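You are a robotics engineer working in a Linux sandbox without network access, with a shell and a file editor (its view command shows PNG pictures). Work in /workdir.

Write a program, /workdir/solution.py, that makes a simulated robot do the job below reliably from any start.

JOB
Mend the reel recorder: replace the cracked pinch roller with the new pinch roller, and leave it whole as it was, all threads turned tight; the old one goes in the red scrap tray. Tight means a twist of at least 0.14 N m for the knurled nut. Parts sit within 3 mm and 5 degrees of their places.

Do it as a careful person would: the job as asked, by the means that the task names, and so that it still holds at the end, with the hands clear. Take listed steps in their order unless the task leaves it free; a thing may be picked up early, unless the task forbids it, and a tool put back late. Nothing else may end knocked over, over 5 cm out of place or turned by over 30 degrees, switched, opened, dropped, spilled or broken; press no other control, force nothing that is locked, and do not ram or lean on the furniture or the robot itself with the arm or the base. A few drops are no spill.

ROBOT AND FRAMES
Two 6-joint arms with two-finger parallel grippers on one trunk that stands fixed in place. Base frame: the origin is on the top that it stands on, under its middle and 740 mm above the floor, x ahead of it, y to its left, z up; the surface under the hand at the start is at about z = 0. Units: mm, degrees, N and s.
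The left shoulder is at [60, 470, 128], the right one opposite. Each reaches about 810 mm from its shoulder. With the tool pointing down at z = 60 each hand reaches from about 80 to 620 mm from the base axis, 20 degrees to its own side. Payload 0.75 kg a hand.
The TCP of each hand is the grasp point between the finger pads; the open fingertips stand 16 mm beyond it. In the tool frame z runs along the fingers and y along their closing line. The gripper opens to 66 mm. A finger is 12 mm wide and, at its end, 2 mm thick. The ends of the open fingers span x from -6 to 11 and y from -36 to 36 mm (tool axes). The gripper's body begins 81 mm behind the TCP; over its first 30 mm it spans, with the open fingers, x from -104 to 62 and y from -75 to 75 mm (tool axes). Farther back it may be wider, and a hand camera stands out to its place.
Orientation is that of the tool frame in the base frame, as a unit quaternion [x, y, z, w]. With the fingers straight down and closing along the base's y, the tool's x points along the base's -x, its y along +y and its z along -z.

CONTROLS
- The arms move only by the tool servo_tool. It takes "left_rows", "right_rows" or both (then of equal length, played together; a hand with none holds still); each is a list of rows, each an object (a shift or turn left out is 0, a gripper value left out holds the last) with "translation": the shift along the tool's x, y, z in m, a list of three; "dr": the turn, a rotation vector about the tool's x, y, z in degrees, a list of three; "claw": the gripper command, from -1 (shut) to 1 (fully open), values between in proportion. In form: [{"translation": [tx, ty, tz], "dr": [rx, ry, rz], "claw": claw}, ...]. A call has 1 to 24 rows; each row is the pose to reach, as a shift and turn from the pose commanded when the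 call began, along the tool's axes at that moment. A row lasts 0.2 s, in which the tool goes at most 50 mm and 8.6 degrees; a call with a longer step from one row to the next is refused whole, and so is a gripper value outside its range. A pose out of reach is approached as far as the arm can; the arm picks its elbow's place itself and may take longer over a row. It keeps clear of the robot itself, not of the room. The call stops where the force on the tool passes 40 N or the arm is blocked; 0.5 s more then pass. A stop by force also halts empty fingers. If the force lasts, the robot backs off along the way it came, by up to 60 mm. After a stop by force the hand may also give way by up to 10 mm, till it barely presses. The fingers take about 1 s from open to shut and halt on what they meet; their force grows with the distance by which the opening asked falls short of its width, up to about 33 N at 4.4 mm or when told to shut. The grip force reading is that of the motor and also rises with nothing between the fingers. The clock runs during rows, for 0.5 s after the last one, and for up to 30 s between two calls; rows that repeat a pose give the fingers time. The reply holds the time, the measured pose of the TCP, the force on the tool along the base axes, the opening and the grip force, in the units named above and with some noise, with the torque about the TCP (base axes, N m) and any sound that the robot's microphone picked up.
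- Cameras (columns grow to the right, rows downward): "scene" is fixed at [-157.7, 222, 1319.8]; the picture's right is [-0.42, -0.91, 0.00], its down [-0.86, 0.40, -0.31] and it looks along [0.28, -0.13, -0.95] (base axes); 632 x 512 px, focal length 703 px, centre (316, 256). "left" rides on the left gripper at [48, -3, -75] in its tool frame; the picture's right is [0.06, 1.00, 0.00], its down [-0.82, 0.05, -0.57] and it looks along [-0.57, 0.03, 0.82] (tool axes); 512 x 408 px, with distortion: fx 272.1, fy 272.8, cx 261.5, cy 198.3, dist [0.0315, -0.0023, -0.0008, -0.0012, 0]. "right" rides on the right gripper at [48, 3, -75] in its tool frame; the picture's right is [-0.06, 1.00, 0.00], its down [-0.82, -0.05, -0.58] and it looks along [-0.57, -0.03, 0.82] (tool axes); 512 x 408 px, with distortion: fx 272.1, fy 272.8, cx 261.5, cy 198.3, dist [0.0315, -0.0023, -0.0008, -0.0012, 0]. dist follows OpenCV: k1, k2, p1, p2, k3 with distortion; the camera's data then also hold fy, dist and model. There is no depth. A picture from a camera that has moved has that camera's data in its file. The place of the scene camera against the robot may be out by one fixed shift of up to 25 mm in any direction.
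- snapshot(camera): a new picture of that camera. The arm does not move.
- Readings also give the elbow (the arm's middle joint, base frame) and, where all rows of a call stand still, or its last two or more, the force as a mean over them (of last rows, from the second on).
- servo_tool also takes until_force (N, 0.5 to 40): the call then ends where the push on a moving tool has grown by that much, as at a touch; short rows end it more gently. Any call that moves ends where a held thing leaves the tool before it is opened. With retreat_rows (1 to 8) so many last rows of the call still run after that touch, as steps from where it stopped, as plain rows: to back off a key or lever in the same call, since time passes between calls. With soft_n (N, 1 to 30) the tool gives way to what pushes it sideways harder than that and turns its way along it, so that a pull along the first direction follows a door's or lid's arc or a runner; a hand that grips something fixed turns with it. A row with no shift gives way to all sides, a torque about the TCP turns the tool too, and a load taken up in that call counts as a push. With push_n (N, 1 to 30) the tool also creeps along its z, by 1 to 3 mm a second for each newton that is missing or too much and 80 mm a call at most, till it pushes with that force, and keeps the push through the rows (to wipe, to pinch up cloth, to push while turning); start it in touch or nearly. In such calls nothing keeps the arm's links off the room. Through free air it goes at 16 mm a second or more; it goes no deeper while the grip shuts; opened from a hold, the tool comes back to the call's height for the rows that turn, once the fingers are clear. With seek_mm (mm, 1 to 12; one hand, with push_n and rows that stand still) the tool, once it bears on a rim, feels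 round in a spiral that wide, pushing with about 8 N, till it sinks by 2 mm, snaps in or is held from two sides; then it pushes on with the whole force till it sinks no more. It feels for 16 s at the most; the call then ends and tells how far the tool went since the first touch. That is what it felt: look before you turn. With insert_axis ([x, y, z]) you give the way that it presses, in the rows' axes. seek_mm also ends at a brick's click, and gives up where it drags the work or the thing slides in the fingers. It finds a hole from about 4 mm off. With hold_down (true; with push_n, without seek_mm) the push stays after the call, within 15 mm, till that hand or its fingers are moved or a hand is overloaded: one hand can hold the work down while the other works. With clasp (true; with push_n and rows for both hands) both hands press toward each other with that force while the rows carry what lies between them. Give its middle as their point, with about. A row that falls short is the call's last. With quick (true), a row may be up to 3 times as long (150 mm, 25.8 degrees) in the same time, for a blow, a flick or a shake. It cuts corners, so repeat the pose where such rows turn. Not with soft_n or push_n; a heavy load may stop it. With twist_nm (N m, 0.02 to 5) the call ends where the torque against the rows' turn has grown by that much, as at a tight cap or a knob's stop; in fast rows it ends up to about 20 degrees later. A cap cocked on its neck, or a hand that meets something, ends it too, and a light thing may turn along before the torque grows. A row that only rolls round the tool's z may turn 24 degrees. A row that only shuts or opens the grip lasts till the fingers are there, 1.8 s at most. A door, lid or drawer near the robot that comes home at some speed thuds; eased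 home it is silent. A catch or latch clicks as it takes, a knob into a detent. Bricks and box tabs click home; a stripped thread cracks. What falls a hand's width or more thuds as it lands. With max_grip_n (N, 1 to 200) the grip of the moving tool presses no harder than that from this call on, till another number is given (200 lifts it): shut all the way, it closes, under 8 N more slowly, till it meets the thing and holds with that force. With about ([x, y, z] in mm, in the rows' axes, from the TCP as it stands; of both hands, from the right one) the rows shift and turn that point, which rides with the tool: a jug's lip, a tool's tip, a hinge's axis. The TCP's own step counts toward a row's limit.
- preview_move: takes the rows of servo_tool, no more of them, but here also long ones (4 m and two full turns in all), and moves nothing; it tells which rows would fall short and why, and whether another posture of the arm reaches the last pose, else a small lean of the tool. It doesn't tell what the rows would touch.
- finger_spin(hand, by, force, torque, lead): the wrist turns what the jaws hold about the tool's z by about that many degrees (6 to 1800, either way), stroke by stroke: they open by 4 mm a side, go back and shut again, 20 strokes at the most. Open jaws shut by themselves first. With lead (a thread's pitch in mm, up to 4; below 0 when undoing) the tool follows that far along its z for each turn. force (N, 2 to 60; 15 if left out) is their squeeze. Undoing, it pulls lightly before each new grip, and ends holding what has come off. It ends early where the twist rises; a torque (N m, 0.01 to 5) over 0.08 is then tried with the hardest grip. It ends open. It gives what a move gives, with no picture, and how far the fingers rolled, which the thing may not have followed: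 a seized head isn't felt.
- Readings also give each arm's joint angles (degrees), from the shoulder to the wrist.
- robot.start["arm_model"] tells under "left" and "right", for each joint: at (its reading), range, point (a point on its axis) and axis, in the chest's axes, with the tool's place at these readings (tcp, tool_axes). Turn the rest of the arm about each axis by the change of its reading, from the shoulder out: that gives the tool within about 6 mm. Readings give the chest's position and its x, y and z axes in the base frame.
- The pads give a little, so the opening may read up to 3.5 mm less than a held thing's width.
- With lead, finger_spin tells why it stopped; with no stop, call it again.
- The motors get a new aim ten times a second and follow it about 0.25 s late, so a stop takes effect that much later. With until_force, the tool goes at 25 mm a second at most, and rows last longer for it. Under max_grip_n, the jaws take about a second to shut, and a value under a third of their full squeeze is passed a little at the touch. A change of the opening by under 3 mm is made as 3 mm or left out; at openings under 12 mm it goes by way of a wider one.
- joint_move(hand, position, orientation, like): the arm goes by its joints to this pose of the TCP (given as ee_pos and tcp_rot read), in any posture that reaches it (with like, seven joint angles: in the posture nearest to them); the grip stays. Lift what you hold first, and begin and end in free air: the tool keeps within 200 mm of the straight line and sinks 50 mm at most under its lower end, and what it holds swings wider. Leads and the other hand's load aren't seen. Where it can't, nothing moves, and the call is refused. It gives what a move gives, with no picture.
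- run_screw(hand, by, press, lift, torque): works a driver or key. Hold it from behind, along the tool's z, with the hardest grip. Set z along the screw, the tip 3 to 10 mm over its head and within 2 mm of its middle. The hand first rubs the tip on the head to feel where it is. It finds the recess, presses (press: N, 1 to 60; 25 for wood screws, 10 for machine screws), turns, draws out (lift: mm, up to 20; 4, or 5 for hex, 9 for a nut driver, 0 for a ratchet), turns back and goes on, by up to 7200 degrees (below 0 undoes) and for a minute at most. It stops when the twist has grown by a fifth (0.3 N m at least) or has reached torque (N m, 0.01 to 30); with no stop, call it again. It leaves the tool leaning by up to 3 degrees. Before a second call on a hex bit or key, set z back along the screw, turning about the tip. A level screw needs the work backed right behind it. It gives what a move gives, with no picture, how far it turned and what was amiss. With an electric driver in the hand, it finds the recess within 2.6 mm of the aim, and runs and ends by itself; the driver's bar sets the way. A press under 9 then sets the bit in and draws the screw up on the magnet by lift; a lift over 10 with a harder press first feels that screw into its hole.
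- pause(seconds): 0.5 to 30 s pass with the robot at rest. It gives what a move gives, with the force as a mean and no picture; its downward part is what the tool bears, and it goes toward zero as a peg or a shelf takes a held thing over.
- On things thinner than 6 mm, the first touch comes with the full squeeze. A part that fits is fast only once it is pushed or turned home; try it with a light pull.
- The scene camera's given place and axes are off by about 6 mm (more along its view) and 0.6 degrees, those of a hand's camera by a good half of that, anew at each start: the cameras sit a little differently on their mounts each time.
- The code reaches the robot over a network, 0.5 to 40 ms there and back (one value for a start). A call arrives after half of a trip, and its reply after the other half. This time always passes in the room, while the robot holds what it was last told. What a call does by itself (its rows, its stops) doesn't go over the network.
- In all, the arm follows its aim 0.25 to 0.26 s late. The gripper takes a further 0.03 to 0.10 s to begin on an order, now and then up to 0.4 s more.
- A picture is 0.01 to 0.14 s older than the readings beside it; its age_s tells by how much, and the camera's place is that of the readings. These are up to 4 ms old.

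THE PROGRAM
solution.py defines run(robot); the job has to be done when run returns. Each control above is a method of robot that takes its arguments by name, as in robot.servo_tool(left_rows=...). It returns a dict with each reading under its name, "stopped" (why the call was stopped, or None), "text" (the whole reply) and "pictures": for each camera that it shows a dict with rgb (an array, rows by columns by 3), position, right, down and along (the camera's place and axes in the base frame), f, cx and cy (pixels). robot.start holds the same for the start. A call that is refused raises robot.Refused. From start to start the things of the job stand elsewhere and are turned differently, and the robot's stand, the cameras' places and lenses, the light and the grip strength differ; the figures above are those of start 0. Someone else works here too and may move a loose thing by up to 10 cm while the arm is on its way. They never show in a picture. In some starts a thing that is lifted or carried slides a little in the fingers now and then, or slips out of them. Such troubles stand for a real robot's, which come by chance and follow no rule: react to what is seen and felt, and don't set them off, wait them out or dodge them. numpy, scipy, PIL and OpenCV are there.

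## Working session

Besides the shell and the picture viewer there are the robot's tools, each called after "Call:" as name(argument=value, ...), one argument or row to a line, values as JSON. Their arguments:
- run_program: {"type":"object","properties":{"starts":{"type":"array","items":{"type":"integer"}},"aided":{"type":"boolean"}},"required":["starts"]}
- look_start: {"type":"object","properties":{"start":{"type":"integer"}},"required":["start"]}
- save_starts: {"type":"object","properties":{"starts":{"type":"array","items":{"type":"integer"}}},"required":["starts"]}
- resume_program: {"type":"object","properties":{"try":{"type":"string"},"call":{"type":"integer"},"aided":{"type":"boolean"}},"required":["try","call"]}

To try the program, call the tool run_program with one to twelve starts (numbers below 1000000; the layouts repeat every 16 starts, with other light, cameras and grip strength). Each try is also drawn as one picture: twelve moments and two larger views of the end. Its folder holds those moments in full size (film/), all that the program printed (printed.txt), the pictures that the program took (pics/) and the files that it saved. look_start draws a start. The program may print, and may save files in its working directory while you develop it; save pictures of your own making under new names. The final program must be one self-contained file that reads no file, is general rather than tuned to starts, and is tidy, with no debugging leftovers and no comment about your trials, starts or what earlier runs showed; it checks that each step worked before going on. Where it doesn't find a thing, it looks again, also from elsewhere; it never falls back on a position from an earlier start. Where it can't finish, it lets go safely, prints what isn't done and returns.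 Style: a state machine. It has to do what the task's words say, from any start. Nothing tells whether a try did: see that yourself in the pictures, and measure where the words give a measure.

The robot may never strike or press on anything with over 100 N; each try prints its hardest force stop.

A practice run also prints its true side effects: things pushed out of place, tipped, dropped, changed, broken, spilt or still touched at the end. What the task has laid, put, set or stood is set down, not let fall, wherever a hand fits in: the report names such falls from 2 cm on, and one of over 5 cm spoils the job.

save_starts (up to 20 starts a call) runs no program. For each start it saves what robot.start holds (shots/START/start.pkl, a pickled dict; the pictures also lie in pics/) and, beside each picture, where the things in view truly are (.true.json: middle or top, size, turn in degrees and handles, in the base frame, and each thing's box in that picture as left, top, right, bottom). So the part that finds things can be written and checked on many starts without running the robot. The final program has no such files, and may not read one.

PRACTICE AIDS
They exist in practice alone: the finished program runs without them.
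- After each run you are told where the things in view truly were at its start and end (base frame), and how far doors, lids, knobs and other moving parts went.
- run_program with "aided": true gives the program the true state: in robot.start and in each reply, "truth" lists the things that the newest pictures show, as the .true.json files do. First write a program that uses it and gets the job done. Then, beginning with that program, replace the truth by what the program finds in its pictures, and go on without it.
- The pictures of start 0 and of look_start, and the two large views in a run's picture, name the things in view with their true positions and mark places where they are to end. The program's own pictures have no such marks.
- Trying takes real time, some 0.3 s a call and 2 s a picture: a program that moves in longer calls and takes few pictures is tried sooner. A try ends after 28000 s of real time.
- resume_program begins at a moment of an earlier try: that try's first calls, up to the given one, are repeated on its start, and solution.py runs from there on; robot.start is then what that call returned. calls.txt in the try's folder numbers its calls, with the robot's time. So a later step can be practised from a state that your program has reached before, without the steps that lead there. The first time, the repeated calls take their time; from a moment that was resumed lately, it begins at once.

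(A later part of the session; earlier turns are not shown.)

```bash
cd /workdir/dev/src; cat 00_head.py 10_geometry.py 20_shapes.py 30_vision.py
```

```text
"""Mends the reel recorder: replaces its cracked pinch roller and puts everything back as it was.

A state machine takes off the head cover, the knurled nut and the dust washer, puts the cracked roller in the
scrap tray, and builds the recorder up again round the new roller. The arms' readings are too rough for this,
so each hand camera keeps measuring the hand against an edge model of the recorder. Units: mm, degrees, N.
"""

from collections import Counter
from enum import Enum

import cv2
import numpy as np
from scipy.ndimage import map_coordinates
from scipy.spatial.transform import Rotation


class Trouble(Exception):
    """A step cannot be completed."""


# ---------------------------------------------------------------- geometry

def turn(vector):
    """Rotation matrix of a rotation vector given in degrees."""
    return cv2.Rodrigues(np.radians(np.asarray(vector, float)))[0]


def turn_of(matrix):
    """Rotation vector, in degrees, of a rotation matrix."""
    return Rotation.from_matrix(matrix).as_rotvec(degrees=True)


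def frame(place=(0, 0, 0), axes=np.eye(3)):
    pose = np.eye(4)
    pose[:3, :3], pose[:3, 3] = axes, place
    return pose


def carry(pose, points):
    """Points of the frame `pose`, expressed in its parent frame."""
    return np.asarray(points, float) @ pose[:3, :3].T + pose[:3, 3]


def inverse(pose):
    return frame(-pose[:3, :3].T @ pose[:3, 3], pose[:3, :3].T)


def nudged(pose, step):
    """The pose shifted by step[:3] and turned about its own origin by step[3:], in the parent's axes."""
    return frame(pose[:3, 3] + step[:3], turn(step[3:]) @ pose[:3, :3])


def step_between(start, end):
    return np.r_[end[:3, 3] - start[:3, 3], turn_of(end[:3, :3] @ start[:3, :3].T)]


def hand_down(place, heading):
    """Tool pose with the fingers straight down and the hand camera facing `heading`."""
    return frame(place, turn([0, 0, heading]) @ np.diag([-1.0, 1.0, -1.0]))


def tips_at(place, heading):
    return hand_down(np.add(place, (0, 0, FINGERTIP)), heading)


def raised(pose, rise):
    return nudged(pose, np.array([0, 0, rise, 0, 0, 0]))


def upright(place, yaw=0.0):
    return frame(place, turn([0, 0, yaw]))


def yaw_of(pose):
    return np.degrees(np.arctan2(pose[1, 0], pose[0, 0]))


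def lean_of(pose):
    return np.degrees(np.arccos(min(abs(pose[2, 2]), 1.0)))


def wrapped(angle, period=360):
    return (angle + period / 2) % period - period / 2


def apart(a, b):
    """Distance between two places, seen from above."""
    return np.hypot(a[0] - b[0], a[1] - b[1])


def jacobian(function, x, step=1e-3):
    here = function(x)
    return np.stack([(function(x + step * unit) - here) / step for unit in np.eye(len(x))], -1)


def unit(vectors):
    return vectors / np.maximum(np.linalg.norm(vectors, axis=-1, keepdims=True), 1e-9)


# An outline is an array (n, 3, 3): for each sample its point, the edge's direction there,
# and a direction that leads to the edge's brighter side.

def segment(start, end, brighter, count):
    start, end = np.asarray(start, float), np.asarray(end, float)
    points = start + np.linspace(0.05, 0.95, count)[:, None] * (end - start)
    return np.stack(np.broadcast_arrays(points, unit(end - start), np.asarray(brighter, float)), 1)


def rectangle(x0, x1, y0, y1, z, outward, spacing):
    nx, ny = max(3, int((x1 - x0) / spacing)), max(3, int((y1 - y0) / spacing))
    return np.concatenate([segment((x0, y0, z), (x1, y0, z), (0, -outward, 0), nx),
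                           segment((x0, y1, z), (x1, y1, z), (0, outward, 0), nx),
                           segment((x0, y0, z), (x0, y1, z), (-outward, 0, 0), ny),
                           segment((x1, y0, z), (x1, y1, z), (outward, 0, 0), ny)])


def circle(centre, radius, outward, count):
    angle = np.arange(count) * 2 * np.pi / count
    radial = np.stack([np.cos(angle), np.sin(angle), 0 * angle], 1)
    return np.stack([np.asarray(centre) + radius * radial, np.cross([0, 0, 1], radial), outward * radial], 1)


def carry_outline(pose, outline):
    moved = outline @ pose[:3, :3].T
    moved[:, 0] += pose[:3, 3]
    return moved


def cylinder(x, y, radius, foot, top):
    """Points whose hull is an upright cylinder."""
    return np.concatenate([circle((x, y, z), radius, 1, 20)[:, 0] for z in (foot, top)])


def box(x0, x1, y0, y1, z0, z1):
    return np.array([(x, y, z) for x in (x0, x1) for y in (y0, y1) for z in (z0, z1)], float)


# ---------------------------------------------------------------- shapes of the things
# All work is planned in the recorder's frame: origin on the table under its middle,
# x along its front edge to the right, y from its front edge to its back, z up.

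BOARD_TOP = 12.0
DECK_TOP = 66.0
POST = np.array([23.95, -45.9])
POST_TOP = 104.0
ROLLER_SEAT, WASHER_SEAT, NUT_SEAT = 74.0, 87.0, 95.6
THREAD_START = 101.7
PITCH = 1.0
COVER_SEAT = np.array([0.0, -42.95, DECK_TOP])
TRAY_FLOOR, TRAY_RIM = 16.0, 32.0
PLATE_TOP = 70.3
FINGERTIP = 16.0
FULL_OPENING = 66.0

REELS = ((-63.9, 36.95, 100.0), (63.9, 36.95, 20.0))
REEL_TOP = 78.4
DECK_EDGES = np.concatenate([rectangle(-122, 122, -92.05, 92.05, DECK_TOP, -1, 4),
                             rectangle(-112.3, -70.5, -76.4, -43.1, DECK_TOP, -1, 3.5)])
PLATE_EDGES = np.concatenate([rectangle(-55.2, 55.2, -62.05, -23.85, z, 1, 2.5) for z in (PLATE_TOP, DECK_TOP)])
REEL_EDGES = np.concatenate(
    [circle((x, y, REEL_TOP), 52.0, -1, 60) for x, y, _ in REELS]
    + [circle((x + 30.95 * np.cos(angle), y + 30.95 * np.sin(angle), REEL_TOP), 14.75, 1, 24)
       for x, y, first in REELS for angle in np.radians(first + np.array([0, 120, 240]))])
REEL_BODIES = [cylinder(x, y, 54, DECK_TOP, REEL_TOP) for x, y, _ in REELS]
PLATE_BODIES = [box(-49, -14, -44, -28, 70, 83), cylinder(24, -30, 3.5, 70, 90)]
COVER_STRIPE = rectangle(-50.05, 50.05, -4.1, 4.1, 47.5, -1, 3)
COVER_BODY = box(-59.5, 59.5, -23.5, 23.5, 0, 48)

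# Blocks are rounded rectangles seen from above: (x, y, half length, half width, rounding, top).
BOARD_BLOCK = (0, 18, 300, 125, 0, BOARD_TOP)
RECORDER_BLOCKS = ([(0, 0, 128, 98, 0, DECK_TOP), (0, -43, 55.2, 19.1, 0, PLATE_TOP), (-31.5, -36, 17.5, 8, 0, 83),
                    (24, -30, 0, 0, 3, 90), (*POST, 0, 0, 3, POST_TOP)]
                   + [(x, y, 0, 0, radius, top) for x, y, _ in REELS for radius, top in ((52, REEL_TOP), (9, 87))])
TRAY_BLOCKS = [(0, 0, 50, 40, 0, TRAY_FLOOR), (48, 0, 2, 40, 0, TRAY_RIM), (-48, 0, 2, 40, 0, TRAY_RIM),
               (0, 38, 50, 2, 0, TRAY_RIM), (0, -38, 50, 2, 0, TRAY_RIM)]

# Silhouette lines of a finger in tool axes, with y counted outward from its pad.
FINGER_BACK = np.array([(8.08, 2.13, 16.0), (14.07, 15.19, -14.0)])
FINGER_END = np.array([(5.5, 0.03, 17.6), (-1.0, 0.03, 15.9)])
FINGER_FRONT = np.array([(-2.8, 0.23, 14.0), (-12.95, 3.06, -14.0)])


def finger_edges(opening):
    edges = []
    for side in (-1, 1):
        for line, brighter, count in ((FINGER_BACK, (0, 0, 1), 18), (FINGER_END, (0, -side, 0), 6),
                                      (FINGER_FRONT, (0, -side, 0), 18)):
            start, end = (line + [0, opening / 2, 0]) * [1, side, 1]
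            edges.append(segment(start, end, brighter, count))
    return np.concatenate(edges)


def finger_bodies(opening):
    """Convex pieces, in tool axes, that hide what lies behind the fingers."""
    blade = np.array([(8.1, 0, 16.3), (8.1, 2.1, 16.3), (-2.1, 0, 16.3), (19, 26, -39), (19, 5, -39),
                      (-27, 7, -53), (-27, 50, -53)])
    carriage = box(-27, 24, 14, 90, -60, -38.5)
    return [(piece + [0, opening / 2, 0]) * [1, side, 1] for side in (-1, 1) for piece in (blade, carriage)]


def hand_points(opening):
    """Points, in tool axes, that cover the underside of the hand."""
    finger = [(x, opening / 2 + y, FINGERTIP - rise) for rise in range(0, 55, 6)
              for x in np.linspace(-2 - 0.36 * rise, 8 + 0.22 * rise, 3) for y in (0, 2 + 0.44 * rise)]
    finger += [(x, opening / 2 + y, -39) for x in (-27, -10, 7, 24) for y in (14, 28, 42)]
    body = [(x, y, -81) for x in np.linspace(-104, 62, 12) for y in np.linspace(0, 75, 6)]
    camera = [(x, y, -60) for x in (40, 58, 76) for y in (0, 12, 24)]
    half = np.array(finger + body + camera)
    return np.concatenate([half, half * [1, -1, 1]])



# ---------------------------------------------------------------- pictures

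class View:
    """One picture, its lens, and the pose of its camera."""

    def __init__(self, picture):
        self.rgb = cv2.GaussianBlur(np.asarray(picture["rgb"], np.float32), (0, 0), 0.7)
        self.grey = self.rgb.mean(2)
        self.focal = np.array([picture["f"], picture.get("fy", picture["f"])])
        self.centre = np.array([picture["cx"], picture["cy"]])
        self.lens = np.asarray(picture.get("dist", np.zeros(5)), float)
        axes = np.array([picture["right"], picture["down"], picture["along"]]).T
        self.reported = frame(picture["position"], Rotation.from_matrix(axes).as_matrix())
        self.pose = self.reported
        self.fingers = self.blind = np.zeros(self.grey.shape, bool)

    def pixels(self, points, pose=None):
        """Where points fall in the picture; those behind the camera fall far outside it."""
        local = carry(inverse(self.pose if pose is None else pose), points)
        depth = np.maximum(local[..., 2], 1.0)
        x, y = local[..., 0] / depth, local[..., 1] / depth
        r2 = np.minimum(x * x + y * y, 3.0)
        k1, k2, p1, p2, k3 = self.lens
        radial = 1 + r2 * (k1 + r2 * (k2 + r2 * k3))
        bent = np.stack([x * radial + 2 * p1 * x * y + p2 * (r2 + 2 * x * x),
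                         y * radial + 2 * p2 * x * y + p1 * (r2 + 2 * y * y)], -1)
        return bent * self.focal + self.centre

    def shadow(self, bodies, margin=3, pose=None):
        """Mask of the pixels that convex bodies cover."""
        mask = np.zeros(self.grey.shape, np.uint8)
        for body in bodies:
            corners = np.clip(self.pixels(body, pose), -5000, 5000).astype(np.int32)
            cv2.fillConvexPoly(mask, cv2.convexHull(corners), 1)
        return cv2.dilate(mask, np.ones((2 * margin + 1,) * 2, np.uint8)) > 0

    def shows(self, pixels, mask=None):
        height, width = self.grey.shape
        inside = np.all((pixels > 3) & (pixels < [width - 4, height - 4]), -1)
        spots = np.where(inside[..., None], pixels, 0).astype(int)
        return inside & ~(self.blind if mask is None else mask)[spots[..., 1], spots[..., 0]]

    def trace(self, outline, pose=None):
        """Pixels of an outline's samples, and unit normals there toward the brighter side."""
        points, along, brighter = outline[:, 0], outline[:, 1], outline[:, 2]
        pixels = self.pixels(points, pose)
        normals = unit(self.pixels(points + 0.1 * along, pose) - pixels) @ [[0, 1], [-1, 0]]
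        side = np.sign(np.sum(normals * (self.pixels(points + 0.1 * brighter, pose) - pixels), 1))
        return pixels, normals * side[:, None]

    def colours(self, pixels):
        where = [pixels[..., 1], pixels[..., 0]]
        return np.stack([map_coordinates(self.rgb[..., k], where, order=1, mode="nearest") for k in range(3)], -1)

    def nearest_edges(self, pixels, normals, reach, signed):
        """Offsets along the normals to the clearest edges within reach, and which of them are real."""
        offsets = np.arange(-reach - 1, reach + 1.01, 0.5)
        line = pixels[:, None] + offsets[:, None] * normals[:, None]
        sideways = (normals @ [[0, 1], [-1, 0]])[:, None]
        profile = sum(self.colours(line + k * sideways) for k in (-1.2, 0, 1.2)) / 3
        slope = profile[:, 2:] - profile[:, :-2]
        slope = np.where(np.reshape(signed, (-1, 1)), slope.mean(-1), np.sqrt(np.mean(slope ** 2, -1)))
        offsets, level = offsets[1:-1], profile[:, 1:-1].mean(-1) + 15
        before, here, after = slope[:, :-2], slope[:, 1:-1], slope[:, 2:]
        peaks = (here >= before) & (here > after) & (here > 0.035 * level[:, 1:-1])
        merit = peaks * np.sqrt(np.abs(here)) * np.exp(-0.5 * (offsets[1:-1] / reach) ** 2)
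        rows, best = np.arange(len(pixels)), merit.argmax(1)
        a, b, c = before[rows, best], here[rows, best], after[rows, best]
        return offsets[best + 1] + 0.25 * (a - c) / np.minimum(a - 2 * b + c, -1e-6), peaks[rows, best]

    def from_above(self, centre, half, z, scale):
        """The plane at height z redrawn as a map, rows along y, with a mask of what the picture shows of it."""
        xs = centre[0] + np.arange(-half[0], half[0], 1 / scale)
        ys = centre[1] + np.arange(-half[1], half[1], 1 / scale)
        grid = np.stack(np.broadcast_arrays(xs[None], ys[:, None], z), -1)
        pixels = self.pixels(grid).astype(np.float32)
        return cv2.remap(self.rgb, pixels[..., 0], pixels[..., 1], cv2.INTER_LINEAR), self.shows(pixels), grid


class Fit:
    """Parameters adjusted, against a Gaussian prior, until a traced outline lies on the picture's edges."""

    def __init__(self, view, trace, visible, prior, spread, reaches, signed=True, start=None):
        weight = np.linalg.inv(spread if np.ndim(spread) == 2 else np.diag(np.square(spread)))
        self.x = np.array(prior if start is None else start, float)
        for reach in reaches:
            pixels, normals = trace(self.x)
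            seen = visible(self.x, pixels)
            offsets, real = view.nearest_edges(pixels, normals, reach, signed)
            real &= seen
            slopes = np.einsum("nk,nkp->np", normals, jacobian(lambda x: trace(x)[0], self.x))
            step = np.zeros(len(self.x))
            for scale in np.geomspace(max(reach / 2, 0.6), max(reach / 6, 0.35), 6):
                trust = real / (1 + ((offsets - slopes @ step) / scale) ** 2) ** 1.5 / max(0.6, scale) ** 2
                information = weight + slopes.T @ (slopes * trust[:, None])
                step = np.linalg.solve(information, slopes.T @ (trust * offsets) + weight @ (prior - self.x))
            self.x = self.x + step
        self.covariance = np.linalg.inv(information)
        self.seen, self.pixels = seen, trace(self.x)[0]
        self.matched = real & (np.abs(offsets - slopes @ step) < 0.7)
        self.count = int(self.matched.sum())
        self.share = self.count / max(seen.sum(), 1)


def search_outline(view, outline, centre, half, z, yaws, scale=0.5):
    """Best places (score, x, y, yaw) of a roughly flat outline near the plane at height z."""
    extent = np.abs(outline[:, 0, :2]).max() * 1.3
    colours, shown, grid = view.from_above(centre, np.add(half, extent), z, scale)
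    level = np.log(cv2.GaussianBlur(colours.mean(2), (0, 0), 0.7) + 15)
    slope = np.stack(np.gradient(level)[::-1], -1)
    shown = cv2.erode(shown.astype(np.uint8), np.ones((3, 3), np.uint8))
    slope *= (shown / (np.linalg.norm(slope, axis=-1) + 0.04))[..., None]
    slope = cv2.GaussianBlur(slope.astype(np.float32), (0, 0), 1.2)
    eye, middle = view.pose[:3, 3], int(extent * scale)
    found = []
    for yaw in yaws:
        turned = carry_outline(upright((*centre, 0), yaw), outline)
        flat = eye + (turned[:, 0] - eye) * (z - eye[2]) / (turned[:, 0, 2:] - eye[2])
        spots = np.clip(np.rint((flat[:, :2] - centre) * scale).astype(int) + middle, 0, 2 * middle)
        stencil = np.zeros((2 * middle + 1, 2 * middle + 1, 2), np.float32)
        np.add.at(stencil, (spots[:, 1], spots[:, 0]), turned[:, 2, :2])
        score = cv2.matchTemplate(slope, stencil, cv2.TM_CCORR)
        row, column = np.unravel_index(score.argmax(), score.shape)
        found.append((score.max() / len(outline), *grid[row + middle, column + middle, :2], yaw))
    return sorted(found, reverse=True)


def search_rings(view, radii, centre, half, z, count, scale=1.5):
    """Best middles (x, y) of concentric circular edges, of any contrast, in the plane at height z."""
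    colours, shown, grid = view.from_above(centre, (half, half), z, scale)
    down, right = np.gradient(cv2.GaussianBlur(np.log(colours + 25), (0, 0), 0.8), axis=(0, 1))
    doubled = np.mean((right + 1j * down) ** 2, -1)
    doubled *= shown / (np.abs(doubled) + 0.012 ** 2)
    span = np.arange(-int(max(radii) * scale) - 3, int(max(radii) * scale) + 4)
    offsets = span[None] + 1j * span[:, None]
    rings = [np.exp(-0.5 * ((np.abs(offsets) - radius * scale) / 0.7) ** 2) for radius in radii]
    stencil = sum(ring / ring.sum() for ring in rings) * np.exp(2j * np.angle(offsets)) / len(rings)
    score = cv2.filter2D(doubled.real, -1, stencil.real) + cv2.filter2D(doubled.imag, -1, stencil.imag)
    peaks = (score == cv2.dilate(score, np.ones((9, 9)))) & (score > 0.25)
    return grid[peaks][np.argsort(-score[peaks])[:count], :2]


class Recorder:
    """What the recorder looks like in its present state."""

    def __init__(self):
        self.covered = True
        self.stack_top = 107.0

    def outline(self):
        own = carry_outline(frame(COVER_SEAT), COVER_STRIPE) if self.covered else PLATE_EDGES
        return np.concatenate([own, DECK_EDGES, REEL_EDGES])

    def unhidden(self, view, pose, pixels):
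        edges = self.outline()
        heights = edges[:, 0, 2]
        if self.covered:
            tall = [COVER_BODY + COVER_SEAT]
        else:
            tall = PLATE_BODIES + [cylinder(*POST, 13, 72, self.stack_top), cylinder(*POST, 4, 70, POST_TOP)]
        shown = (view.shows(pixels)
                 & (view.shows(pixels, view.shadow(tall, 2, pose)) | (heights > POST_TOP))
                 & (view.shows(pixels, view.shadow(REEL_BODIES, 1, pose)) | (heights >= REEL_TOP)))
        if not self.covered:
            # The dark head plate stands out by its foot on the near sides and by its top on the far ones.
            plate = slice(len(PLATE_EDGES))
            near = np.sum(edges[plate, 2] * (pose[:3, 3] - edges[plate, 0]), 1) > 0
            shown[plate] &= near == (heights[plate] == DECK_TOP)
        return shown

    def fit_camera(self, view, spread, reaches, start=None):
        """Fits the step from view.pose to the camera's true pose."""
        edges = self.outline()
        return Fit(view, lambda x: view.trace(edges, nudged(view.pose, x)),
                   lambda x, pixels: self.unhidden(view, nudged(view.pose, x), pixels),
                   np.zeros(6), spread, reaches, signed=edges[:, 0, 2] != REEL_TOP, start=start)

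    def search(self, view, centre, half, yaws, tries=3):
        """Poses, in the frame of view.pose, where the recorder may stand; the likeliest first."""
        found = search_outline(view, self.outline(), np.asarray(centre, float), half, DECK_TOP, yaws)
        return [upright((x, y, 0), yaw) for _, x, y, yaw in found[:tries]]

    def find_from_afar(self, view, lean=0.5):
        """The recorder's rough pose in the base frame, or None; the camera's axes are good to `lean` degrees."""
        best = None
        for place in self.search(view, (330, 0), (280, 380), range(0, 360, 3)):
            view.pose = inverse(place) @ view.reported
            fit = self.fit_camera(view, [20, 20, 20, lean, lean, 2], (10, 7, 5, 4, 3, 2) if lean > 1 else (5, 4, 3, 2))
            if fit.share > 0.35 and (best is None or fit.count > best[0]):
                best = fit.count, view.reported @ inverse(nudged(view.pose, fit.x))
        return None if best is None else upright((*best[1][:2, 3], 0), yaw_of(best[1]))
```

```bash
cd /workdir/dev/src; cat 35_parts.py
```

```text
# ---------------------------------------------------------------- the loose things

LYING = [3, 3, 0.4, 0.3, 0.3, 4]
TILTED = [3, 3, 3, 6, 6, 4]
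ON_POST = [0.3, 0.3, 2.5, 0.3, 0.3, 1]


class Part:
    """A piece of the recorder. Its pose has the origin in the middle of its foot."""

    def __init__(self, name, width, height, grip_level, squeeze, seat, entry_level):
        self.name, self.width, self.height = name, width, height
        self.grip_level, self.squeeze, self.seat = grip_level, squeeze, np.array(seat)
        self.entry_level, self.clear_level = entry_level, max(entry_level, POST_TOP) + 14
        self.pose = frame(seat)
        self.mounted, self.known = True, True
        self.holder, self.held = None, None

    @property
    def place(self):
        return (self.holder.tool() @ self.held if self.holder else self.pose)[:3, 3]

    @property
    def seated(self):
        return self.known and self.mounted and not self.holder and abs(self.place[2] - self.seat[2]) < 1.8

    @property
    def overlap(self):
        """How far the fingertips reach down past the top of the held part."""
        return FINGERTIP - carry(self.held, (0, 0, self.height))[2]

    def grasp(self, heading, rise=0.0):
        return tips_at(self.pose[:3, 3] + [0, 0, self.grip_level + rise], heading)

    def hand_for(self, place, heading):
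        """The tool pose that holds the part upright with its foot at a place."""
        hand = inverse(self.held)
        return upright(place, heading + 180 - yaw_of(hand)) @ hand

    def take_into(self, arm):
        """Notes the part as held; the pads centre and square it along their closing line."""
        in_hand = inverse(arm.tool()) @ self.pose
        up, across = unit(in_hand[:3, 2] * (1, 0, 1)), (0, np.copysign(1, in_hand[1, 1]), 0)
        self.held = frame(in_hand[:3, 3] * (1, 0, 1), np.column_stack([np.cross(across, up), across, up]))
        self.holder, arm.part = arm, self

    def leave_hand(self):
        self.settle_at(self.holder.tool() @ self.held)
        self.holder.part = self.holder = None

    def fills(self, opening):
        return self.width - 6 < opening < self.width + 1.5

    def fit(self, view, pose, spread, reaches, hidden=()):
        """Fits the part's edges near a pose; the result has .pose and tells by .good and .sure if it is there."""
        mask = view.fingers | view.shadow(hidden, 2)
        at_foot = self.edges[:, 0, 2] < self.height / 2

        def trace(x):
            return view.trace(carry_outline(nudged(pose, x), self.edges))

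        def visible(x, pixels):
            edges = carry_outline(nudged(pose, x), self.edges)
            facing = np.sum(edges[:, 2] * unit(view.pose[:3, 3] - edges[:, 0]), 1) > 0.05
            return view.shows(pixels, mask) & (facing | ~at_foot)

        fit = Fit(view, trace, visible, np.zeros(6), spread, reaches, signed=False)
        fit.pose = nudged(pose, fit.x)
        fit.good = fit.count >= 30 and fit.share >= 0.42 and self.has_its_colours(view, fit.pose, mask)
        fit.sure = fit.good and fit.count >= 45 and fit.share >= 0.68
        return fit

    def colour_at(self, view, pose, points, mask):
        """The median colour of the part at some of its points, or None where they are hidden."""
        pixels = view.pixels(carry(pose, points))
        shown = view.shows(pixels, mask)
        return np.median(view.colours(pixels[shown]), 0) + 4 if shown.sum() >= 4 else None

    def fit_in_hand(self, view):
        """Fits the held part, which the pads keep centred and square along their closing line."""
        axes = np.kron(np.eye(2), view.tool[:3, :3])
        spread = axes @ np.diag(np.square([1.5, 0.3, 2.5, 0.3, 3.0, 0.3])) @ axes.T
        pose = view.tool @ self.held
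        fit = self.fit(view, pose, spread, (3, 2, 2), self.hidden_at(pose))
        if not fit.sure:
            others = [self.fit(view, raised(pose, -drop), spread, (7, 5, 3, 2, 2), self.hidden_at(pose))
                      for drop in np.arange(-3, self.overlap, 3)]
            fit = max([fit] + others, key=lambda other: (other.good, other.count - 8 * (other is not fit)))
        if np.linalg.norm(fit.pose[:3, 3] - pose[:3, 3]) > 2:
            fit = self.fit(view, fit.pose, spread, (3, 2, 2), self.hidden_at(fit.pose))
        return fit

    def hidden_at(self, pose):
        return []

    def find(self, view, bench, centre, reach):
        """Looks for the part where it should be, then within `reach` mm of `centre`; keeps what it finds."""
        fits = self.fits_at_home(view)
        if not self.mounted:
            fits.append(self.fit(view, self.pose, LYING, (5, 3, 2)))
        fits = [fit for fit in fits if (fit.good if self.known else fit.sure)]
        if not any(fit.sure or self.mounted for fit in fits):
            for level in bench.levels(self):
                poses = [pose for pose in self.candidates(view, centre, reach, level)
                         if abs(bench.surface(pose[:2, 3], self) - level) < 3]
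                fits += [fit for fit in (self.fit(view, pose, LYING, (4, 3, 2)) for pose in poses) if fit.sure]
        fits = [fit for fit in fits if not bench.taken(fit.pose[:3, 3], self)]
        if fits:
            self.settle_at(max(fits, key=lambda fit: fit.share * min(fit.count, 80)).pose)
        self.known = bool(fits)
        return self.known


class Disc(Part):
    """A round part with a bore, which sits on the post."""

    # Shifts and turns of the hand that free the part where it catches on its way down.
    WIGGLE = [(1.5, 0, 6), (1, 1, 12), (0, 0, 18), (-1, -1, 12), (0, -1.5, 6), (0, 0, 0),
              (0, 1.5, -6), (-1, 1, -12), (0, 0, -18), (1, -1, -12), (-1.5, 0, -6), (0, 0, 0)]

    def __init__(self, name, radius, inner, height, grip_level, squeeze, seat, bevel=0.0):
        super().__init__(name, 2 * radius, height, grip_level, squeeze, (*POST, seat), POST_TOP)
        self.radii = (radius, inner)
        self.edges = np.concatenate([circle((0, 0, height), radius, 1, 48), circle((0, 0, height), inner, 1, 32),
                                     circle((0, 0, bevel), radius, 1, 48)])
        self.body = cylinder(0, 0, radius + 0.5, 0, height)
        self.foot = np.vstack([circle((0, 0, 0), radius, 1, 8)[:, 0], np.zeros(3)])
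        self.block = (0, 0, 0, 0, radius, height)

    def usual_heading(self, arm):
        """The fingers close along the deck's front edge, as the capstan stands close behind the post."""
        return 90

    def hidden_at(self, pose):
        top = pose[2, 3] + self.height
        return [cylinder(*POST, 3.2, top, POST_TOP)] if apart(pose[:3, 3], POST) < 3 and top < POST_TOP else []

    def fits_at_home(self, view):
        if apart(self.pose[:3, 3], POST) > 25:
            return []
        levels = [self.pose[2, 3]] if self.mounted and self.known else np.arange(self.seat[2], POST_TOP + 1, 3.5)
        poses = [frame((*POST, level)) for level in levels]
        return [self.fit(view, pose, ON_POST, (4, 3, 2), self.hidden_at(pose)) for pose in poses]

    def candidates(self, view, centre, reach, level):
        middles = search_rings(view, self.radii, centre, reach, level + self.height, 6)
        return [frame((x, y, level)) for x, y in middles]

    def settle_at(self, pose):
        self.mounted = apart(pose[:3, 3], POST) < 2 and self.seat[2] - 3 < pose[2, 3] < POST_TOP + 1
        self.pose = frame((*POST, pose[2, 3])) if self.mounted else frame(pose[:3, 3])

    def has_its_colours(self, view, pose, mask):
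        hub, rim = (self.colour_at(view, pose, circle((0, 0, self.height), radius, 1, 24)[:, 0], mask)
                    for radius in (4.8, 8.3))
        return hub is not None and rim is not None and self.looks_like(hub, rim)

    def looks_like(self, hub, rim):
        """Nut and washer are of one pale colour all over."""
        return warmth(rim) < 0.25 and abs(warmth(hub) - warmth(rim)) < 0.06


def warmth(colour):
    return (colour[0] - colour[2]) / (colour[0] + colour[2])


class NewRoller(Disc):
    def looks_like(self, hub, rim):
        """Black rubber round a brass hub."""
        return warmth(hub) > 0.3 and warmth(rim) < 0.22 and rim[0] < 0.65 * hub[0]


class CrackedRoller(Disc):
    def looks_like(self, hub, rim):
        """Brown rubber round a brass hub."""
        return warmth(hub) > 0.3 and warmth(rim) >= 0.22 and rim[0] > 0.3 * hub[0]


class Cover(Part):
    """The black head cover, with a light stripe along its top."""

    WIGGLE = [(1.5, 0, 0), (1.5, 1.5, 0.8), (0, 1.5, 0.8), (-1.5, 1.5, 0), (-1.5, 0, -0.8), (-1.5, -1.5, -0.8),
              (0, -1.5, 0), (1.5, -1.5, 0), (0, 0, 0)]

    def __init__(self):
        super().__init__("head cover", 45.0, 47.0, 17.0, 200, COVER_SEAT, 72.7)
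        self.edges = np.concatenate([rectangle(-50.1, 50.1, -4.1, 4.1, 47.45, 1, 2.5)]
                                    + [segment((-56, 22.1 * k, 45.4), (56, 22.1 * k, 45.4), (0, k, 0), 38) for k in (-1, 1)]
                                    + [segment((57.8 * k, -20, 45.9), (57.8 * k, 20, 45.9), (k, 0, 0), 14) for k in (-1, 1)])
        self.body = COVER_BODY
        self.foot = np.array([(x, y, 0) for x in np.linspace(-58.5, 58.5, 9) for y in np.linspace(-22.5, 22.5, 4)])
        self.block = (0, 0, 58.5, 22.5, 0, 47)

    def usual_heading(self, arm):
        return 90 + 90 * arm.sign

    def fits_at_home(self, view):
        if apart(self.pose[:3, 3], self.seat) > 30:
            return []
        rises = (0,) if self.mounted and self.known else (0, 6)
        return [self.fit(view, frame(self.seat + [0, 0, rise]), [1.5, 1.5, 2, 1, 1, 1], (7, 5, 3, 2)) for rise in rises]

    def candidates(self, view, centre, reach, level):
        stripe = carry_outline(frame((0, 0, level)), COVER_STRIPE)
        yaws = yaw_of(self.pose) + np.arange(-88, 90, 4)
        found = search_outline(view, stripe, np.asarray(centre), (reach, reach), level + self.height, yaws, 0.7)
        return [upright((x, y, level), yaw) for _, x, y, yaw in found[:3]]

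    def settle_at(self, pose):
        self.mounted = apart(pose[:3, 3], self.seat) < 5 and pose[2, 3] < self.seat[2] + 10
        self.pose = upright(pose[:3, 3], yaw_of(pose))

    def has_its_colours(self, view, pose, mask):
        along = np.linspace(-45, 45, 16)
        stripe, top = (self.colour_at(view, pose, [(x, y, self.height) for x in along for y in across], mask)
                       for across in ((0,), (-8, 8)))
        return stripe is not None and top is not None and stripe.mean() > 1.15 * top.mean()


class Tray:
    """The red scrap tray."""

    name = "red scrap tray"

    def __init__(self, hint):
        self.pose, self.known = frame(hint), False

    @property
    def middle(self):
        return np.array([*self.pose[:2, 3], TRAY_FLOOR])

    def holds(self, part):
        return bool(np.all(np.abs(carry(inverse(self.pose), part.place) - (0, 0, TRAY_FLOOR)) < (42, 32, 6)))

    def find(self, view, bench, centre, reach):
        """Lays its rectangle over as much red, and as little else, as the picture allows."""
        scale, size = 0.5, 67
        colours, shown, grid = view.from_above(centre, (reach + size,) * 2, TRAY_RIM - 2, scale)
        red, green, blue = np.moveaxis(colours, -1, 0)
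        is_red = (red - green > 0.25 * red + 8) & (green - blue < 0.22 * (red - green))
        shown &= np.any(np.abs(grid[..., :2]) > (128, 98), -1)
        evidence = (np.where(is_red, 1.0, -0.7) * shown).astype(np.float32)
        reluctance = 0.02 * np.linalg.norm(grid[..., :2] - self.pose[:2, 3], axis=-1)
        span = np.arange(-size, size + 1, 1 / scale)
        offsets = np.stack(np.broadcast_arrays(span[None], span[:, None], 0.0), -1)
        found = []
        for change in range(-90, 90, 5):
            yaw = yaw_of(self.pose) + change
            stencil = np.all(np.abs(offsets @ turn([0, 0, yaw]))[..., :2] < (50.5, 40.5), -1).astype(np.float32)
            score = cv2.filter2D(evidence, -1, stencil, borderType=cv2.BORDER_CONSTANT) - reluctance
            found.append(((score.max() - 0.2 * abs(change)) / stencil.sum(), *grid.reshape(-1, 3)[score.argmax(), :2], yaw))
        self.score, x, y, yaw = max(found)
        self.known = self.score > 0.35
        if self.known:
            self.pose = upright((x, y, 0), yaw)
        return self.known
```

```bash
cd /workdir/dev/src; cat 40_arm.py 50_bench.py
```

```text
# ---------------------------------------------------------------- the arms

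JOINTS = [0, 1, 3, 4, 5, 6]


class Chain:
    """Kinematics of one arm in the base frame; angles in degrees."""

    def __init__(self, model, chest):
        self.at = np.array(model["at"])[JOINTS]
        self.axes = unit(np.array(model["axis"])[JOINTS] @ chest[:3, :3].T)
        self.points = carry(chest, np.array(model["point"])[JOINTS])
        self.tool = chest @ frame(model["tcp"], Rotation.from_matrix(np.array(model["tool_axes"]).T).as_matrix())

    def forward(self, angles):
        """The tool's pose, and its shift and turn for one degree of each joint."""
        pose, axes, points = np.eye(4), [], []
        for axis, point, angle in zip(self.axes, self.points, angles - self.at):
            axes.append(pose[:3, :3] @ axis)
            points.append(carry(pose, point))
            swing = turn(axis * angle)
            pose = pose @ frame(point - swing @ point, swing)
        pose = pose @ self.tool
        return pose, np.vstack([np.radians(np.cross(axes, pose[:3, 3] - points)).T, np.transpose(axes)])

    def solve(self, pose, angles):
        for _ in range(40):
            here, slopes = self.forward(angles)
            step = np.linalg.lstsq(slopes, step_between(here, pose), rcond=None)[0]
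            size = np.abs(step).max()
            angles = angles + step * min(1, 15 / max(size, 1e-9))
            if size < 1e-3:
                return angles
        raise Trouble("a pose is out of reach")


class Friction:
    """Each joint rests off its command by its sag and by a dead band; both are refined as the arm moves."""

    def __init__(self):
        self.state = np.zeros((6, 2))
        self.spread = np.array([np.diag([doubt, doubt]) ** 2 for doubt in (0.04, 0.15, 0.1, 0.06, 0.06, 0.05)])

    def lead(self, lever, directions):
        """Degrees by which commands must lead the joints, with the hand `lever` mm out from the shoulder."""
        sag = np.array([0, 0.35 - 0.0036 * lever, -0.5, 0.05, 0.06, 0]) + self.state[:, 0]
        band = np.array([0.17, 0.3 + 0.0019 * lever, 0.48, 0.2, 0.21, 0.19]) + self.state[:, 1]
        return sag + directions * band

    def learn(self, directions, misses):
        for j in np.flatnonzero(directions):
            row = np.array([1.0, directions[j]])
            self.spread[j] += np.diag([0.02, 0.01]) ** 2
            gain = self.spread[j] @ row / (row @ self.spread[j] @ row + 0.25 ** 2)
            self.state[j] += gain * np.clip(misses[j], -0.6, 0.6)
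            self.spread[j] -= np.outer(gain, row @ self.spread[j])


class Arm:
    """One arm. Its camera keeps a Kalman filter of how its readings map to the recorder's frame."""

    OFFSETS, MOUNT, STAND, LOCAL = slice(0, 6), slice(6, 12), slice(12, 16), slice(16, 22)
    STAND_SPREAD = np.array([20.0, 20.0, 3.0, 2.0])
    LOCAL_SPREAD = np.array([0.5, 0.5, 0.5, 0.12, 0.12, 0.12])
    HAND_LENGTH, FULL_STRETCH = 199.7, 596.0
    STIFFNESS = np.array([0.9, 5.7, 4.9, 0.22, 0.8, 0.22])  # N m a degree

    def __init__(self, robot, side, recorder):
        self.robot, self.side, self.recorder = robot, side, recorder
        self.sign = 1 if side == "right" else -1
        self.headings = 90 + 30 * self.sign + np.arange(-90, 91, 15)
        self.heard = ""
        start = robot.start
        self.chain = Chain(start["arm_model"][side], frame(start["chest position"], np.array(start["chest axes"]).T))
        self.friction = Friction()
        self.read(start)
        self.command = self.reading
        self.mount = inverse(self.reading) @ View(start["pictures"][side]).reported
        self.errors = np.zeros(22)
        self.doubt = np.diag(np.r_[1.2, 0.6, 0.6, 2.5, 2.5, 2.5, [4.0] * 3, [0.3] * 3,
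                                   self.STAND_SPREAD, self.LOCAL_SPREAD] ** 2)
        self.stand = np.eye(4)
        self.last_look = self.reading
        self.knows_fingers = self.knows_recorder = self.parked = False
        self.part = None

    # --- readings

    def read(self, reply):
        side = self.side
        self.reading = frame(reply[side + "_ee_pos"], Rotation.from_quat(reply[side + "_tcp_rot"]).as_matrix())
        self.angles = self.chain.solve(self.reading, np.array(reply[side + "_joint angles"])[JOINTS])
        self.opening = reply[side + "_opening"]
        self.twist = -self.reading[:3, 2] @ reply[side + "_wrist_torque"]
        self.heard += " ".join(line for line in reply["text"].splitlines() if line.startswith("heard"))
        self.reply = reply

    def recorder_pose(self, errors=None):
        x, y, z, yaw = (self.errors if errors is None else errors)[self.STAND]
        return nudged(self.stand, np.array([x, y, z, 0, 0, yaw]))

    def tool(self, errors=None):
        """The tool's true pose in the recorder's frame."""
        errors = self.errors if errors is None else errors
        in_base = self.chain.forward(self.angles + errors[self.OFFSETS])[0]
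        return nudged(inverse(self.recorder_pose(errors)) @ in_base, errors[self.LOCAL])

    def camera(self, errors=None):
        errors = self.errors if errors is None else errors
        return self.tool(errors) @ nudged(self.mount, errors[self.MOUNT])

    def heading(self, pose):
        """The heading of a tool pose, counted so that the wrist stays within its range."""
        middle = self.headings.mean()
        return middle + wrapped(yaw_of(pose) + 180 - middle)

    def angles_for(self, pose, near):
        offsets = self.errors[self.OFFSETS]
        return self.chain.solve(self.recorder_pose() @ nudged(pose, -self.errors[self.LOCAL]), near + offsets) - offsets

    def from_shoulder(self, pose):
        """The way from the shoulder to the wrist for a tool pose."""
        shoulder = carry(inverse(self.recorder_pose()), self.chain.points[1])
        return pose[:3, 3] - self.HAND_LENGTH * pose[:3, 2] - shoulder

    def stretch(self, pose):
        """The share of its reach that the arm needs for a pose."""
        return np.linalg.norm(self.from_shoulder(pose)) / self.FULL_STRETCH

    def reaches(self, place, headroom):
        return self.stretch(tips_at(np.add(place, (0, 0, headroom)), 0)) < 1

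    def within_reach(self, pose):
        """The pose, drawn level toward the shoulder as far as is needed."""
        way = self.from_shoulder(pose)
        excess = np.hypot(*way[:2]) - np.sqrt(self.FULL_STRETCH ** 2 - way[2] ** 2)
        return nudged(pose, np.r_[-max(excess, 0) * unit(way[:2]), 0, 0, 0, 0])

    def underside(self, opening=None):
        """Points, in tool axes, under the hand and what it holds."""
        points = hand_points(self.opening if opening is None else opening)
        return np.vstack([points, carry(self.part.held, self.part.foot)]) if self.part else points

    # --- seeing

    def expect_recorder(self, stand):
        """Starts afresh from a rough pose of the recorder in the base frame."""
        self.stand, self.errors[self.STAND] = stand, 0
        self.doubt[self.STAND, :], self.doubt[:, self.STAND] = 0, 0
        self.doubt[self.STAND, self.STAND] = np.diag(self.STAND_SPREAD ** 2)

    def allow_for_sliding(self, distance):
        """The recorder stands loose on its board, so any touch may have shifted it."""
        self.doubt[self.STAND, self.STAND] += np.diag([distance, distance, 0, 0.4 * distance]) ** 2

    def absorb(self, slopes, fit, step):
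        """Kalman update from a fit whose prior was the filter's own prediction."""
        prior = slopes @ self.doubt @ slopes.T
        gain = self.doubt @ slopes.T @ np.linalg.inv(prior)
        self.errors = self.errors + gain @ step
        self.doubt = self.doubt - gain @ (prior - fit.covariance) @ gain.T

    def find_fingers(self, view):
        """Fixes the camera's mount against the open fingers, which it sees as dark shapes."""
        edges = finger_edges(FULL_OPENING)
        level = np.log(view.grey + 10)

        def trace(x):
            return view.trace(edges, nudged(self.mount, x))

        def contrast(x):
            pixels, normals = trace(x)
            outside, inside = (map_coordinates(level, (pixels + k * normals).T[::-1], order=1) for k in (4, -4))
            return np.mean(np.minimum(outside - inside, 1.0) - 0.5 * inside)

        shifts = np.arange(-12, 12.1, 1.5)
        start = max((np.array([x, y, z, 0, 0, 0]) for x in shifts for y in shifts for z in shifts[::2]), key=contrast)
        prior = self.errors[self.MOUNT]
        fit = Fit(view, trace, lambda x, pixels: view.shows(pixels), prior, self.doubt[self.MOUNT, self.MOUNT],
                  (6, 4, 3, 2), start=start)
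        if fit.share > 0.6:
            self.absorb(np.eye(22)[self.MOUNT], fit, fit.x - prior)
            self.knows_fingers = True

    def look(self):
        """A picture from this hand, posed in the recorder's frame; view.located tells whether that was seen."""
        view = View(self.robot.snapshot(camera=self.side)["pictures"][self.side])
        if not self.knows_fingers and self.opening > FULL_OPENING - 1:
            self.find_fingers(view)
        mount = nudged(self.mount, self.errors[self.MOUNT])
        view.fingers = view.blind = view.shadow(finger_bodies(self.opening), 3, mount)
        if self.part:
            view.blind = view.fingers | view.shadow([carry(self.part.held, self.part.body)], 5, mount)

        moved = step_between(self.last_look, self.reading)
        kept = 0.97 * np.exp(-np.linalg.norm(moved[:3]) / 120 - np.linalg.norm(moved[3:]) / 60)
        self.last_look = self.reading
        self.errors[self.LOCAL] *= kept
        self.doubt[self.LOCAL, :] *= kept
        self.doubt[:, self.LOCAL] *= kept
        self.doubt[self.LOCAL, self.LOCAL] += (1 - kept ** 2) * np.diag(self.LOCAL_SPREAD ** 2)

        view.pose = self.camera()
        slopes = jacobian(lambda errors: step_between(view.pose, self.camera(errors)), self.errors)
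        spread = slopes @ self.doubt @ slopes.T
        if np.sqrt(spread[0, 0] + spread[1, 1]) > 6:
            places = self.recorder.search(view, (0, 0), (70, 70), range(-12, 13, 2))
            fits = [self.recorder.fit_camera(view, spread, (12, 9, 6, 4, 3, 2, 2),
                                             step_between(view.pose, inverse(place) @ view.pose)) for place in places]
        else:
            fits = [self.recorder.fit_camera(view, spread, (4, 3, 2))]
            if fits[0].share < 0.6:
                fits.append(self.recorder.fit_camera(view, spread, (14, 10, 7, 4, 3, 2)))
        view.fit = fit = max(fits, key=lambda fit: fit.count)
        view.located = fit.count >= 30 and fit.share >= 0.5
        if view.located:
            self.absorb(slopes, fit, fit.x)
            view.pose = nudged(view.pose, fit.x)
            self.errors[self.LOCAL] += step_between(self.tool(), view.pose @ inverse(self.camera()) @ self.tool())
        view.tool = self.tool()
        return view

    # --- moving

    def aim(self, angles, directions=0):
        """The pose to command, as the readings count it, for the joints to stop at these angles."""
        pose = self.chain.forward(angles)[0]
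        lever = apart(pose[:3, 3], self.chain.points[1])
        return self.chain.forward(angles + self.friction.lead(lever, directions))[0]

    def resume_command(self):
        """Sets the command outright to one that holds the arm where it is, as is needed after any stop."""
        pose = self.aim(self.angles)
        try:
            self.read(self.robot.joint_move(hand=self.side, position=pose[:3, 3].tolist(),
                                            orientation=Rotation.from_matrix(pose[:3, :3]).as_quat().tolist(),
                                            like=list(self.reply[self.side + "_joint angles"])))
            self.command = pose
        except self.robot.Refused:
            self.command = self.reading

    def send(self, poses, opening=None, may_stop=False, **options):
        """Plays commanded poses; tells whether they ran to their end."""
        steps, last = [], self.command
        for pose in poses:
            step = step_between(last, pose)
            parts = int(max(np.linalg.norm(step[:3]) / 48, np.hypot(*step[3:5]) / 5, abs(step[5]) / 6.5)) + 1
            steps += [pose] if options.get("rolling") else [nudged(last, step * (k + 1) / parts) for k in range(parts)]
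            last = pose
        options.pop("rolling", None)
        for first in range(0, len(steps), 24):
            chunk = steps[first:first + 24]
            rows = [{"translation": (step[:3, 3] / 1000).tolist(), "dr": turn_of(step[:3, :3]).tolist()}
                    for step in inverse(self.command) @ np.array(chunk)]
            if opening is not None:
                rows[0]["claw"] = float(np.clip(2 * opening / FULL_OPENING - 1, -1, 1))
            self.read(self.robot.servo_tool(**{self.side + "_rows": rows}, **options))
            self.command, reason = chunk[-1], self.reply["stopped"]
            if reason:
                self.resume_command()
                if not may_stop:
                    raise Trouble(f"the {self.side} arm was stopped ({reason})")
                return False
        return True

    def follow(self, path, free=True):
        """Runs through joint angles, each command leading its joint by the dead band."""
        turned_at = previous = self.angles
        directions, poses = np.zeros(6), []
        for angles in path:
            moving = np.abs(angles - previous) > 0.02
            turning = moving & (np.sign(angles - previous) != directions)
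            turned_at = np.where(turning, previous, turned_at)
            directions = np.where(moving, np.sign(angles - previous), directions)
            previous = np.where(moving, angles, previous)
            poses.append(self.aim(angles, directions))
        self.send(poses + poses[-1:])
        if free:
            self.friction.learn(directions * (np.abs(path[-1] - turned_at) > 0.8), path[-1] - self.angles)

    def run_through(self, poses, free=True):
        """Passes poses of the recorder's frame, five a second; free=False where the hand may touch something."""
        path = [self.angles]
        for pose in poses:
            path.append(self.angles_for(self.within_reach(pose), path[-1]))
        self.follow(path[1:], free)

    def move(self, goal, speed=120.0, free=True):
        """A straight, eased move; speed in mm/s."""
        start = self.tool()
        step = step_between(start, goal)
        count = int(max(np.linalg.norm(step[:3]) / (0.2 * speed), np.linalg.norm(step[3:]) / 4.4)) + 1
        shares = np.linspace(0, 1, count + 1)[1:]
        self.run_through([nudged(start, step * (share + 0.15 * np.sin(np.pi * share))) for share in shares], free)

    def settle(self, goal, across=0.5, along=1.0, lean=0.7, tries=12):
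        """Works the fingertips to within `across` and `along` (mm) and `lean` (degrees) of a pose."""
        tip = frame((0, 0, FINGERTIP))
        for attempt in range(tries + 1):
            tolerance = np.array([across, across, along, lean, lean, 1.5 * lean]) * (1 + 0.06 * attempt)
            miss = step_between(self.tool() @ tip, goal @ tip) / tolerance
            if max(np.hypot(*miss[:2]), abs(miss[2]), np.hypot(*miss[3:5]), abs(miss[5])) < 1:
                return True
            if attempt == tries:
                return False
            pose, slopes = self.chain.forward(self.angles + self.errors[self.OFFSETS])
            slopes[:3] += np.cross(np.radians(slopes[3:].T), pose[:3, 2] * FINGERTIP).T
            slopes = np.kron(np.eye(2), self.recorder_pose()[:3, :3].T) @ slopes / tolerance[:, None]
            for joints in ([0], [3], [4], [5], [3, 4], [0, 4], [0, 2, 4], [0, 1, 4], [0, 3, 4, 5], [0, 2, 3, 4, 5], range(6)):
                step = np.zeros(6)
                step[joints] = np.linalg.lstsq(slopes[:, joints], miss, rcond=None)[0]
                left = miss - slopes @ step
                if max(2 * np.hypot(*left[:2]), *np.abs(left[2:])) < 0.7:
                    break
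            self.follow([self.angles + step * share for share in (0.6, 1.0)], free=False)

    def press(self, force, hold=2, may_stop=False):
        """Commands the soft joints so far beyond where they are that the hand pushes straight down with that force."""
        give = -force * np.degrees(self.chain.forward(self.angles)[1][2]) / 1000 / self.STIFFNESS
        goal = self.aim(self.angles + give, np.clip(give / 0.2, -1, 1))
        halfway = nudged(self.command, step_between(self.command, goal) / 2)
        return self.send([halfway] + [goal] * hold, may_stop=may_stop)

    def relax(self):
        self.press(0, hold=1)

    def roll(self, degrees, depth=0.0, hold=1, **options):
        """Rolls the wrist alone, clockwise from above, while the command goes `depth` further down."""
        count = int(abs(degrees) / 18.1) + 1
        shares = np.r_[np.linspace(0, 1, count + 1)[1:], np.ones(hold)]
        poses = [self.command @ frame((0, 0, depth * share), turn([0, 0, degrees * share])) for share in shares]
        return self.send(poses, rolling=True, **options)

    def set_opening(self, opening, force=200):
        self.send([self.command], opening=opening, max_grip_n=force)


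# ---------------------------------------------------------------- the bench

class Bench:
    """Everything on the table, as a map of heights."""

    def __init__(self):
        self.recorder = Recorder()
        self.cover = Cover()
        self.nut = Disc("knurled nut", 12.2, 3.2, 11.0, 2.0, 200, NUT_SEAT, bevel=0.6)
        self.washer = Disc("dust washer", 10.5, 3.2, 8.0, 1.8, 20, WASHER_SEAT)
        self.cracked = CrackedRoller("cracked pinch roller", 12.0, 6.0, 13.0, 2.5, 22, ROLLER_SEAT)
        self.new = NewRoller("new pinch roller", 12.0, 6.0, 13.0, 2.5, 22, ROLLER_SEAT)
        self.parts = [self.cover, self.nut, self.washer, self.cracked, self.new]
        # The search for these two begins in the middle of the board's free ends.
        self.new.pose, self.new.mounted, self.new.known = frame((-215, -20, BOARD_TOP)), False, False
        self.tray = Tray((215, -20, 0))

    def update_recorder(self):
        self.recorder.covered = self.cover.mounted
        tops = [part.place[2] + part.height for part in self.parts[1:] if part.mounted]
        self.recorder.stack_top = max(tops, default=ROLLER_SEAT)

    def blocks(self, without=None):
        blocks = [(np.eye(4), block) for block in [BOARD_BLOCK] + RECORDER_BLOCKS]
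        blocks += [(self.tray.pose, block) for block in TRAY_BLOCKS if self.tray.known]
        return blocks + [(part.pose, part.block) for part in self.parts
                         if part is not without and not part.holder and (part.known or part.mounted)]

    def heights(self, points, margin=0.0, without=None):
        """The top of what stands at, or within `margin` of, each point."""
        points, tops = np.asarray(points, float)[..., :2], 0.0
        for pose, (x, y, half_x, half_y, rounding, top) in self.blocks(without):
            local = (points - pose[:2, 3]) @ pose[:2, :2] - (x, y)
            outside = np.linalg.norm(np.maximum(np.abs(local) - (half_x, half_y), 0), axis=-1)
            tops = np.maximum(tops, (outside <= rounding + margin) * (pose[2, 3] + top))
        return tops

    def surface(self, place, part):
        return float(self.heights(place, 0, part))

    def levels(self, part):
        """The heights on which a part may lie."""
        return [BOARD_TOP, 0.0, DECK_TOP, TRAY_FLOOR, PLATE_TOP, REEL_TOP]

    def taken(self, place, part):
        """Whether another part is known to be at this very place."""
        return any(other is not part and other.known and not other.holder and apart(place, other.place) < 8
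                   and abs(place[2] - other.place[2]) < 5 and isinstance(other, Disc) == isinstance(part, Disc)
                   for other in self.parts)

    def gap(self, pose, underside, margin, without=None):
        """The least height of a hand's underside over what is beneath it."""
        points = carry(pose, underside)
        return np.min(points[:, 2] - self.heights(points, margin, without))

    def way_in(self, arm, part):
        """Heading and opening with which the fingers best get round a loose part."""
        if part is self.cover:
            return part.usual_heading(arm) + yaw_of(part.pose), FULL_OPENING
        if part.mounted:
            return arm.headings[0] if part is self.nut else part.usual_heading(arm), part.width + 16
        pole = inverse(arm.recorder_pose())[:2, 3]
        ways = []
        for opening, price in ((part.width + 16, 0), (part.width + 7, 3)):
            underside = hand_points(opening)
            for heading in arm.headings:
                pose = part.grasp(heading)
                room = max([margin for margin in (0, 2, 4, 7, 10) if self.gap(pose, underside, margin, part) > 0], default=-9)
                if np.linalg.norm(carry(pose, underside)[:, :2] - pole, axis=1).min() > 35:
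                    ways.append((room - price - abs(heading - part.usual_heading(arm)) / 200, heading, opening))
        if not ways or max(ways)[0] < -5:
            raise Trouble(f"the fingers cannot get at the {part.name}")
        return max(ways)[1:]

    def free_spot(self, part, arms, wish):
        """The place nearest to `wish` where a part can lie flat, with room round it for open fingers."""
        footprint = part.foot[:, :2]
        underside = hand_points(min(part.width + 21, FULL_OPENING))
        spots = [(x, y) for x in range(-280, 281, 10) for y in range(-80, 121, 10) if apart((x, y), wish) < 160]
        for margin in (12, 6, 3):
            for spot in sorted(spots, key=lambda spot: apart(spot, wish)):
                place = np.array([*spot, self.surface(spot, part)])
                pose = tips_at(place + [0, 0, part.grip_level], part.usual_heading(arms[0]))
                if (place[2] in (BOARD_TOP, DECK_TOP) and all(arm.reaches(place, 50) for arm in arms)
                        and np.all(self.heights(footprint * 1.15 + spot, 0, part) == place[2])
                        and np.all(self.heights(footprint + spot, margin, part) == place[2])
                        and self.gap(pose, underside, margin, part) > 0):
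                    return place
        raise Trouble(f"there is no free place for the {part.name}")
```

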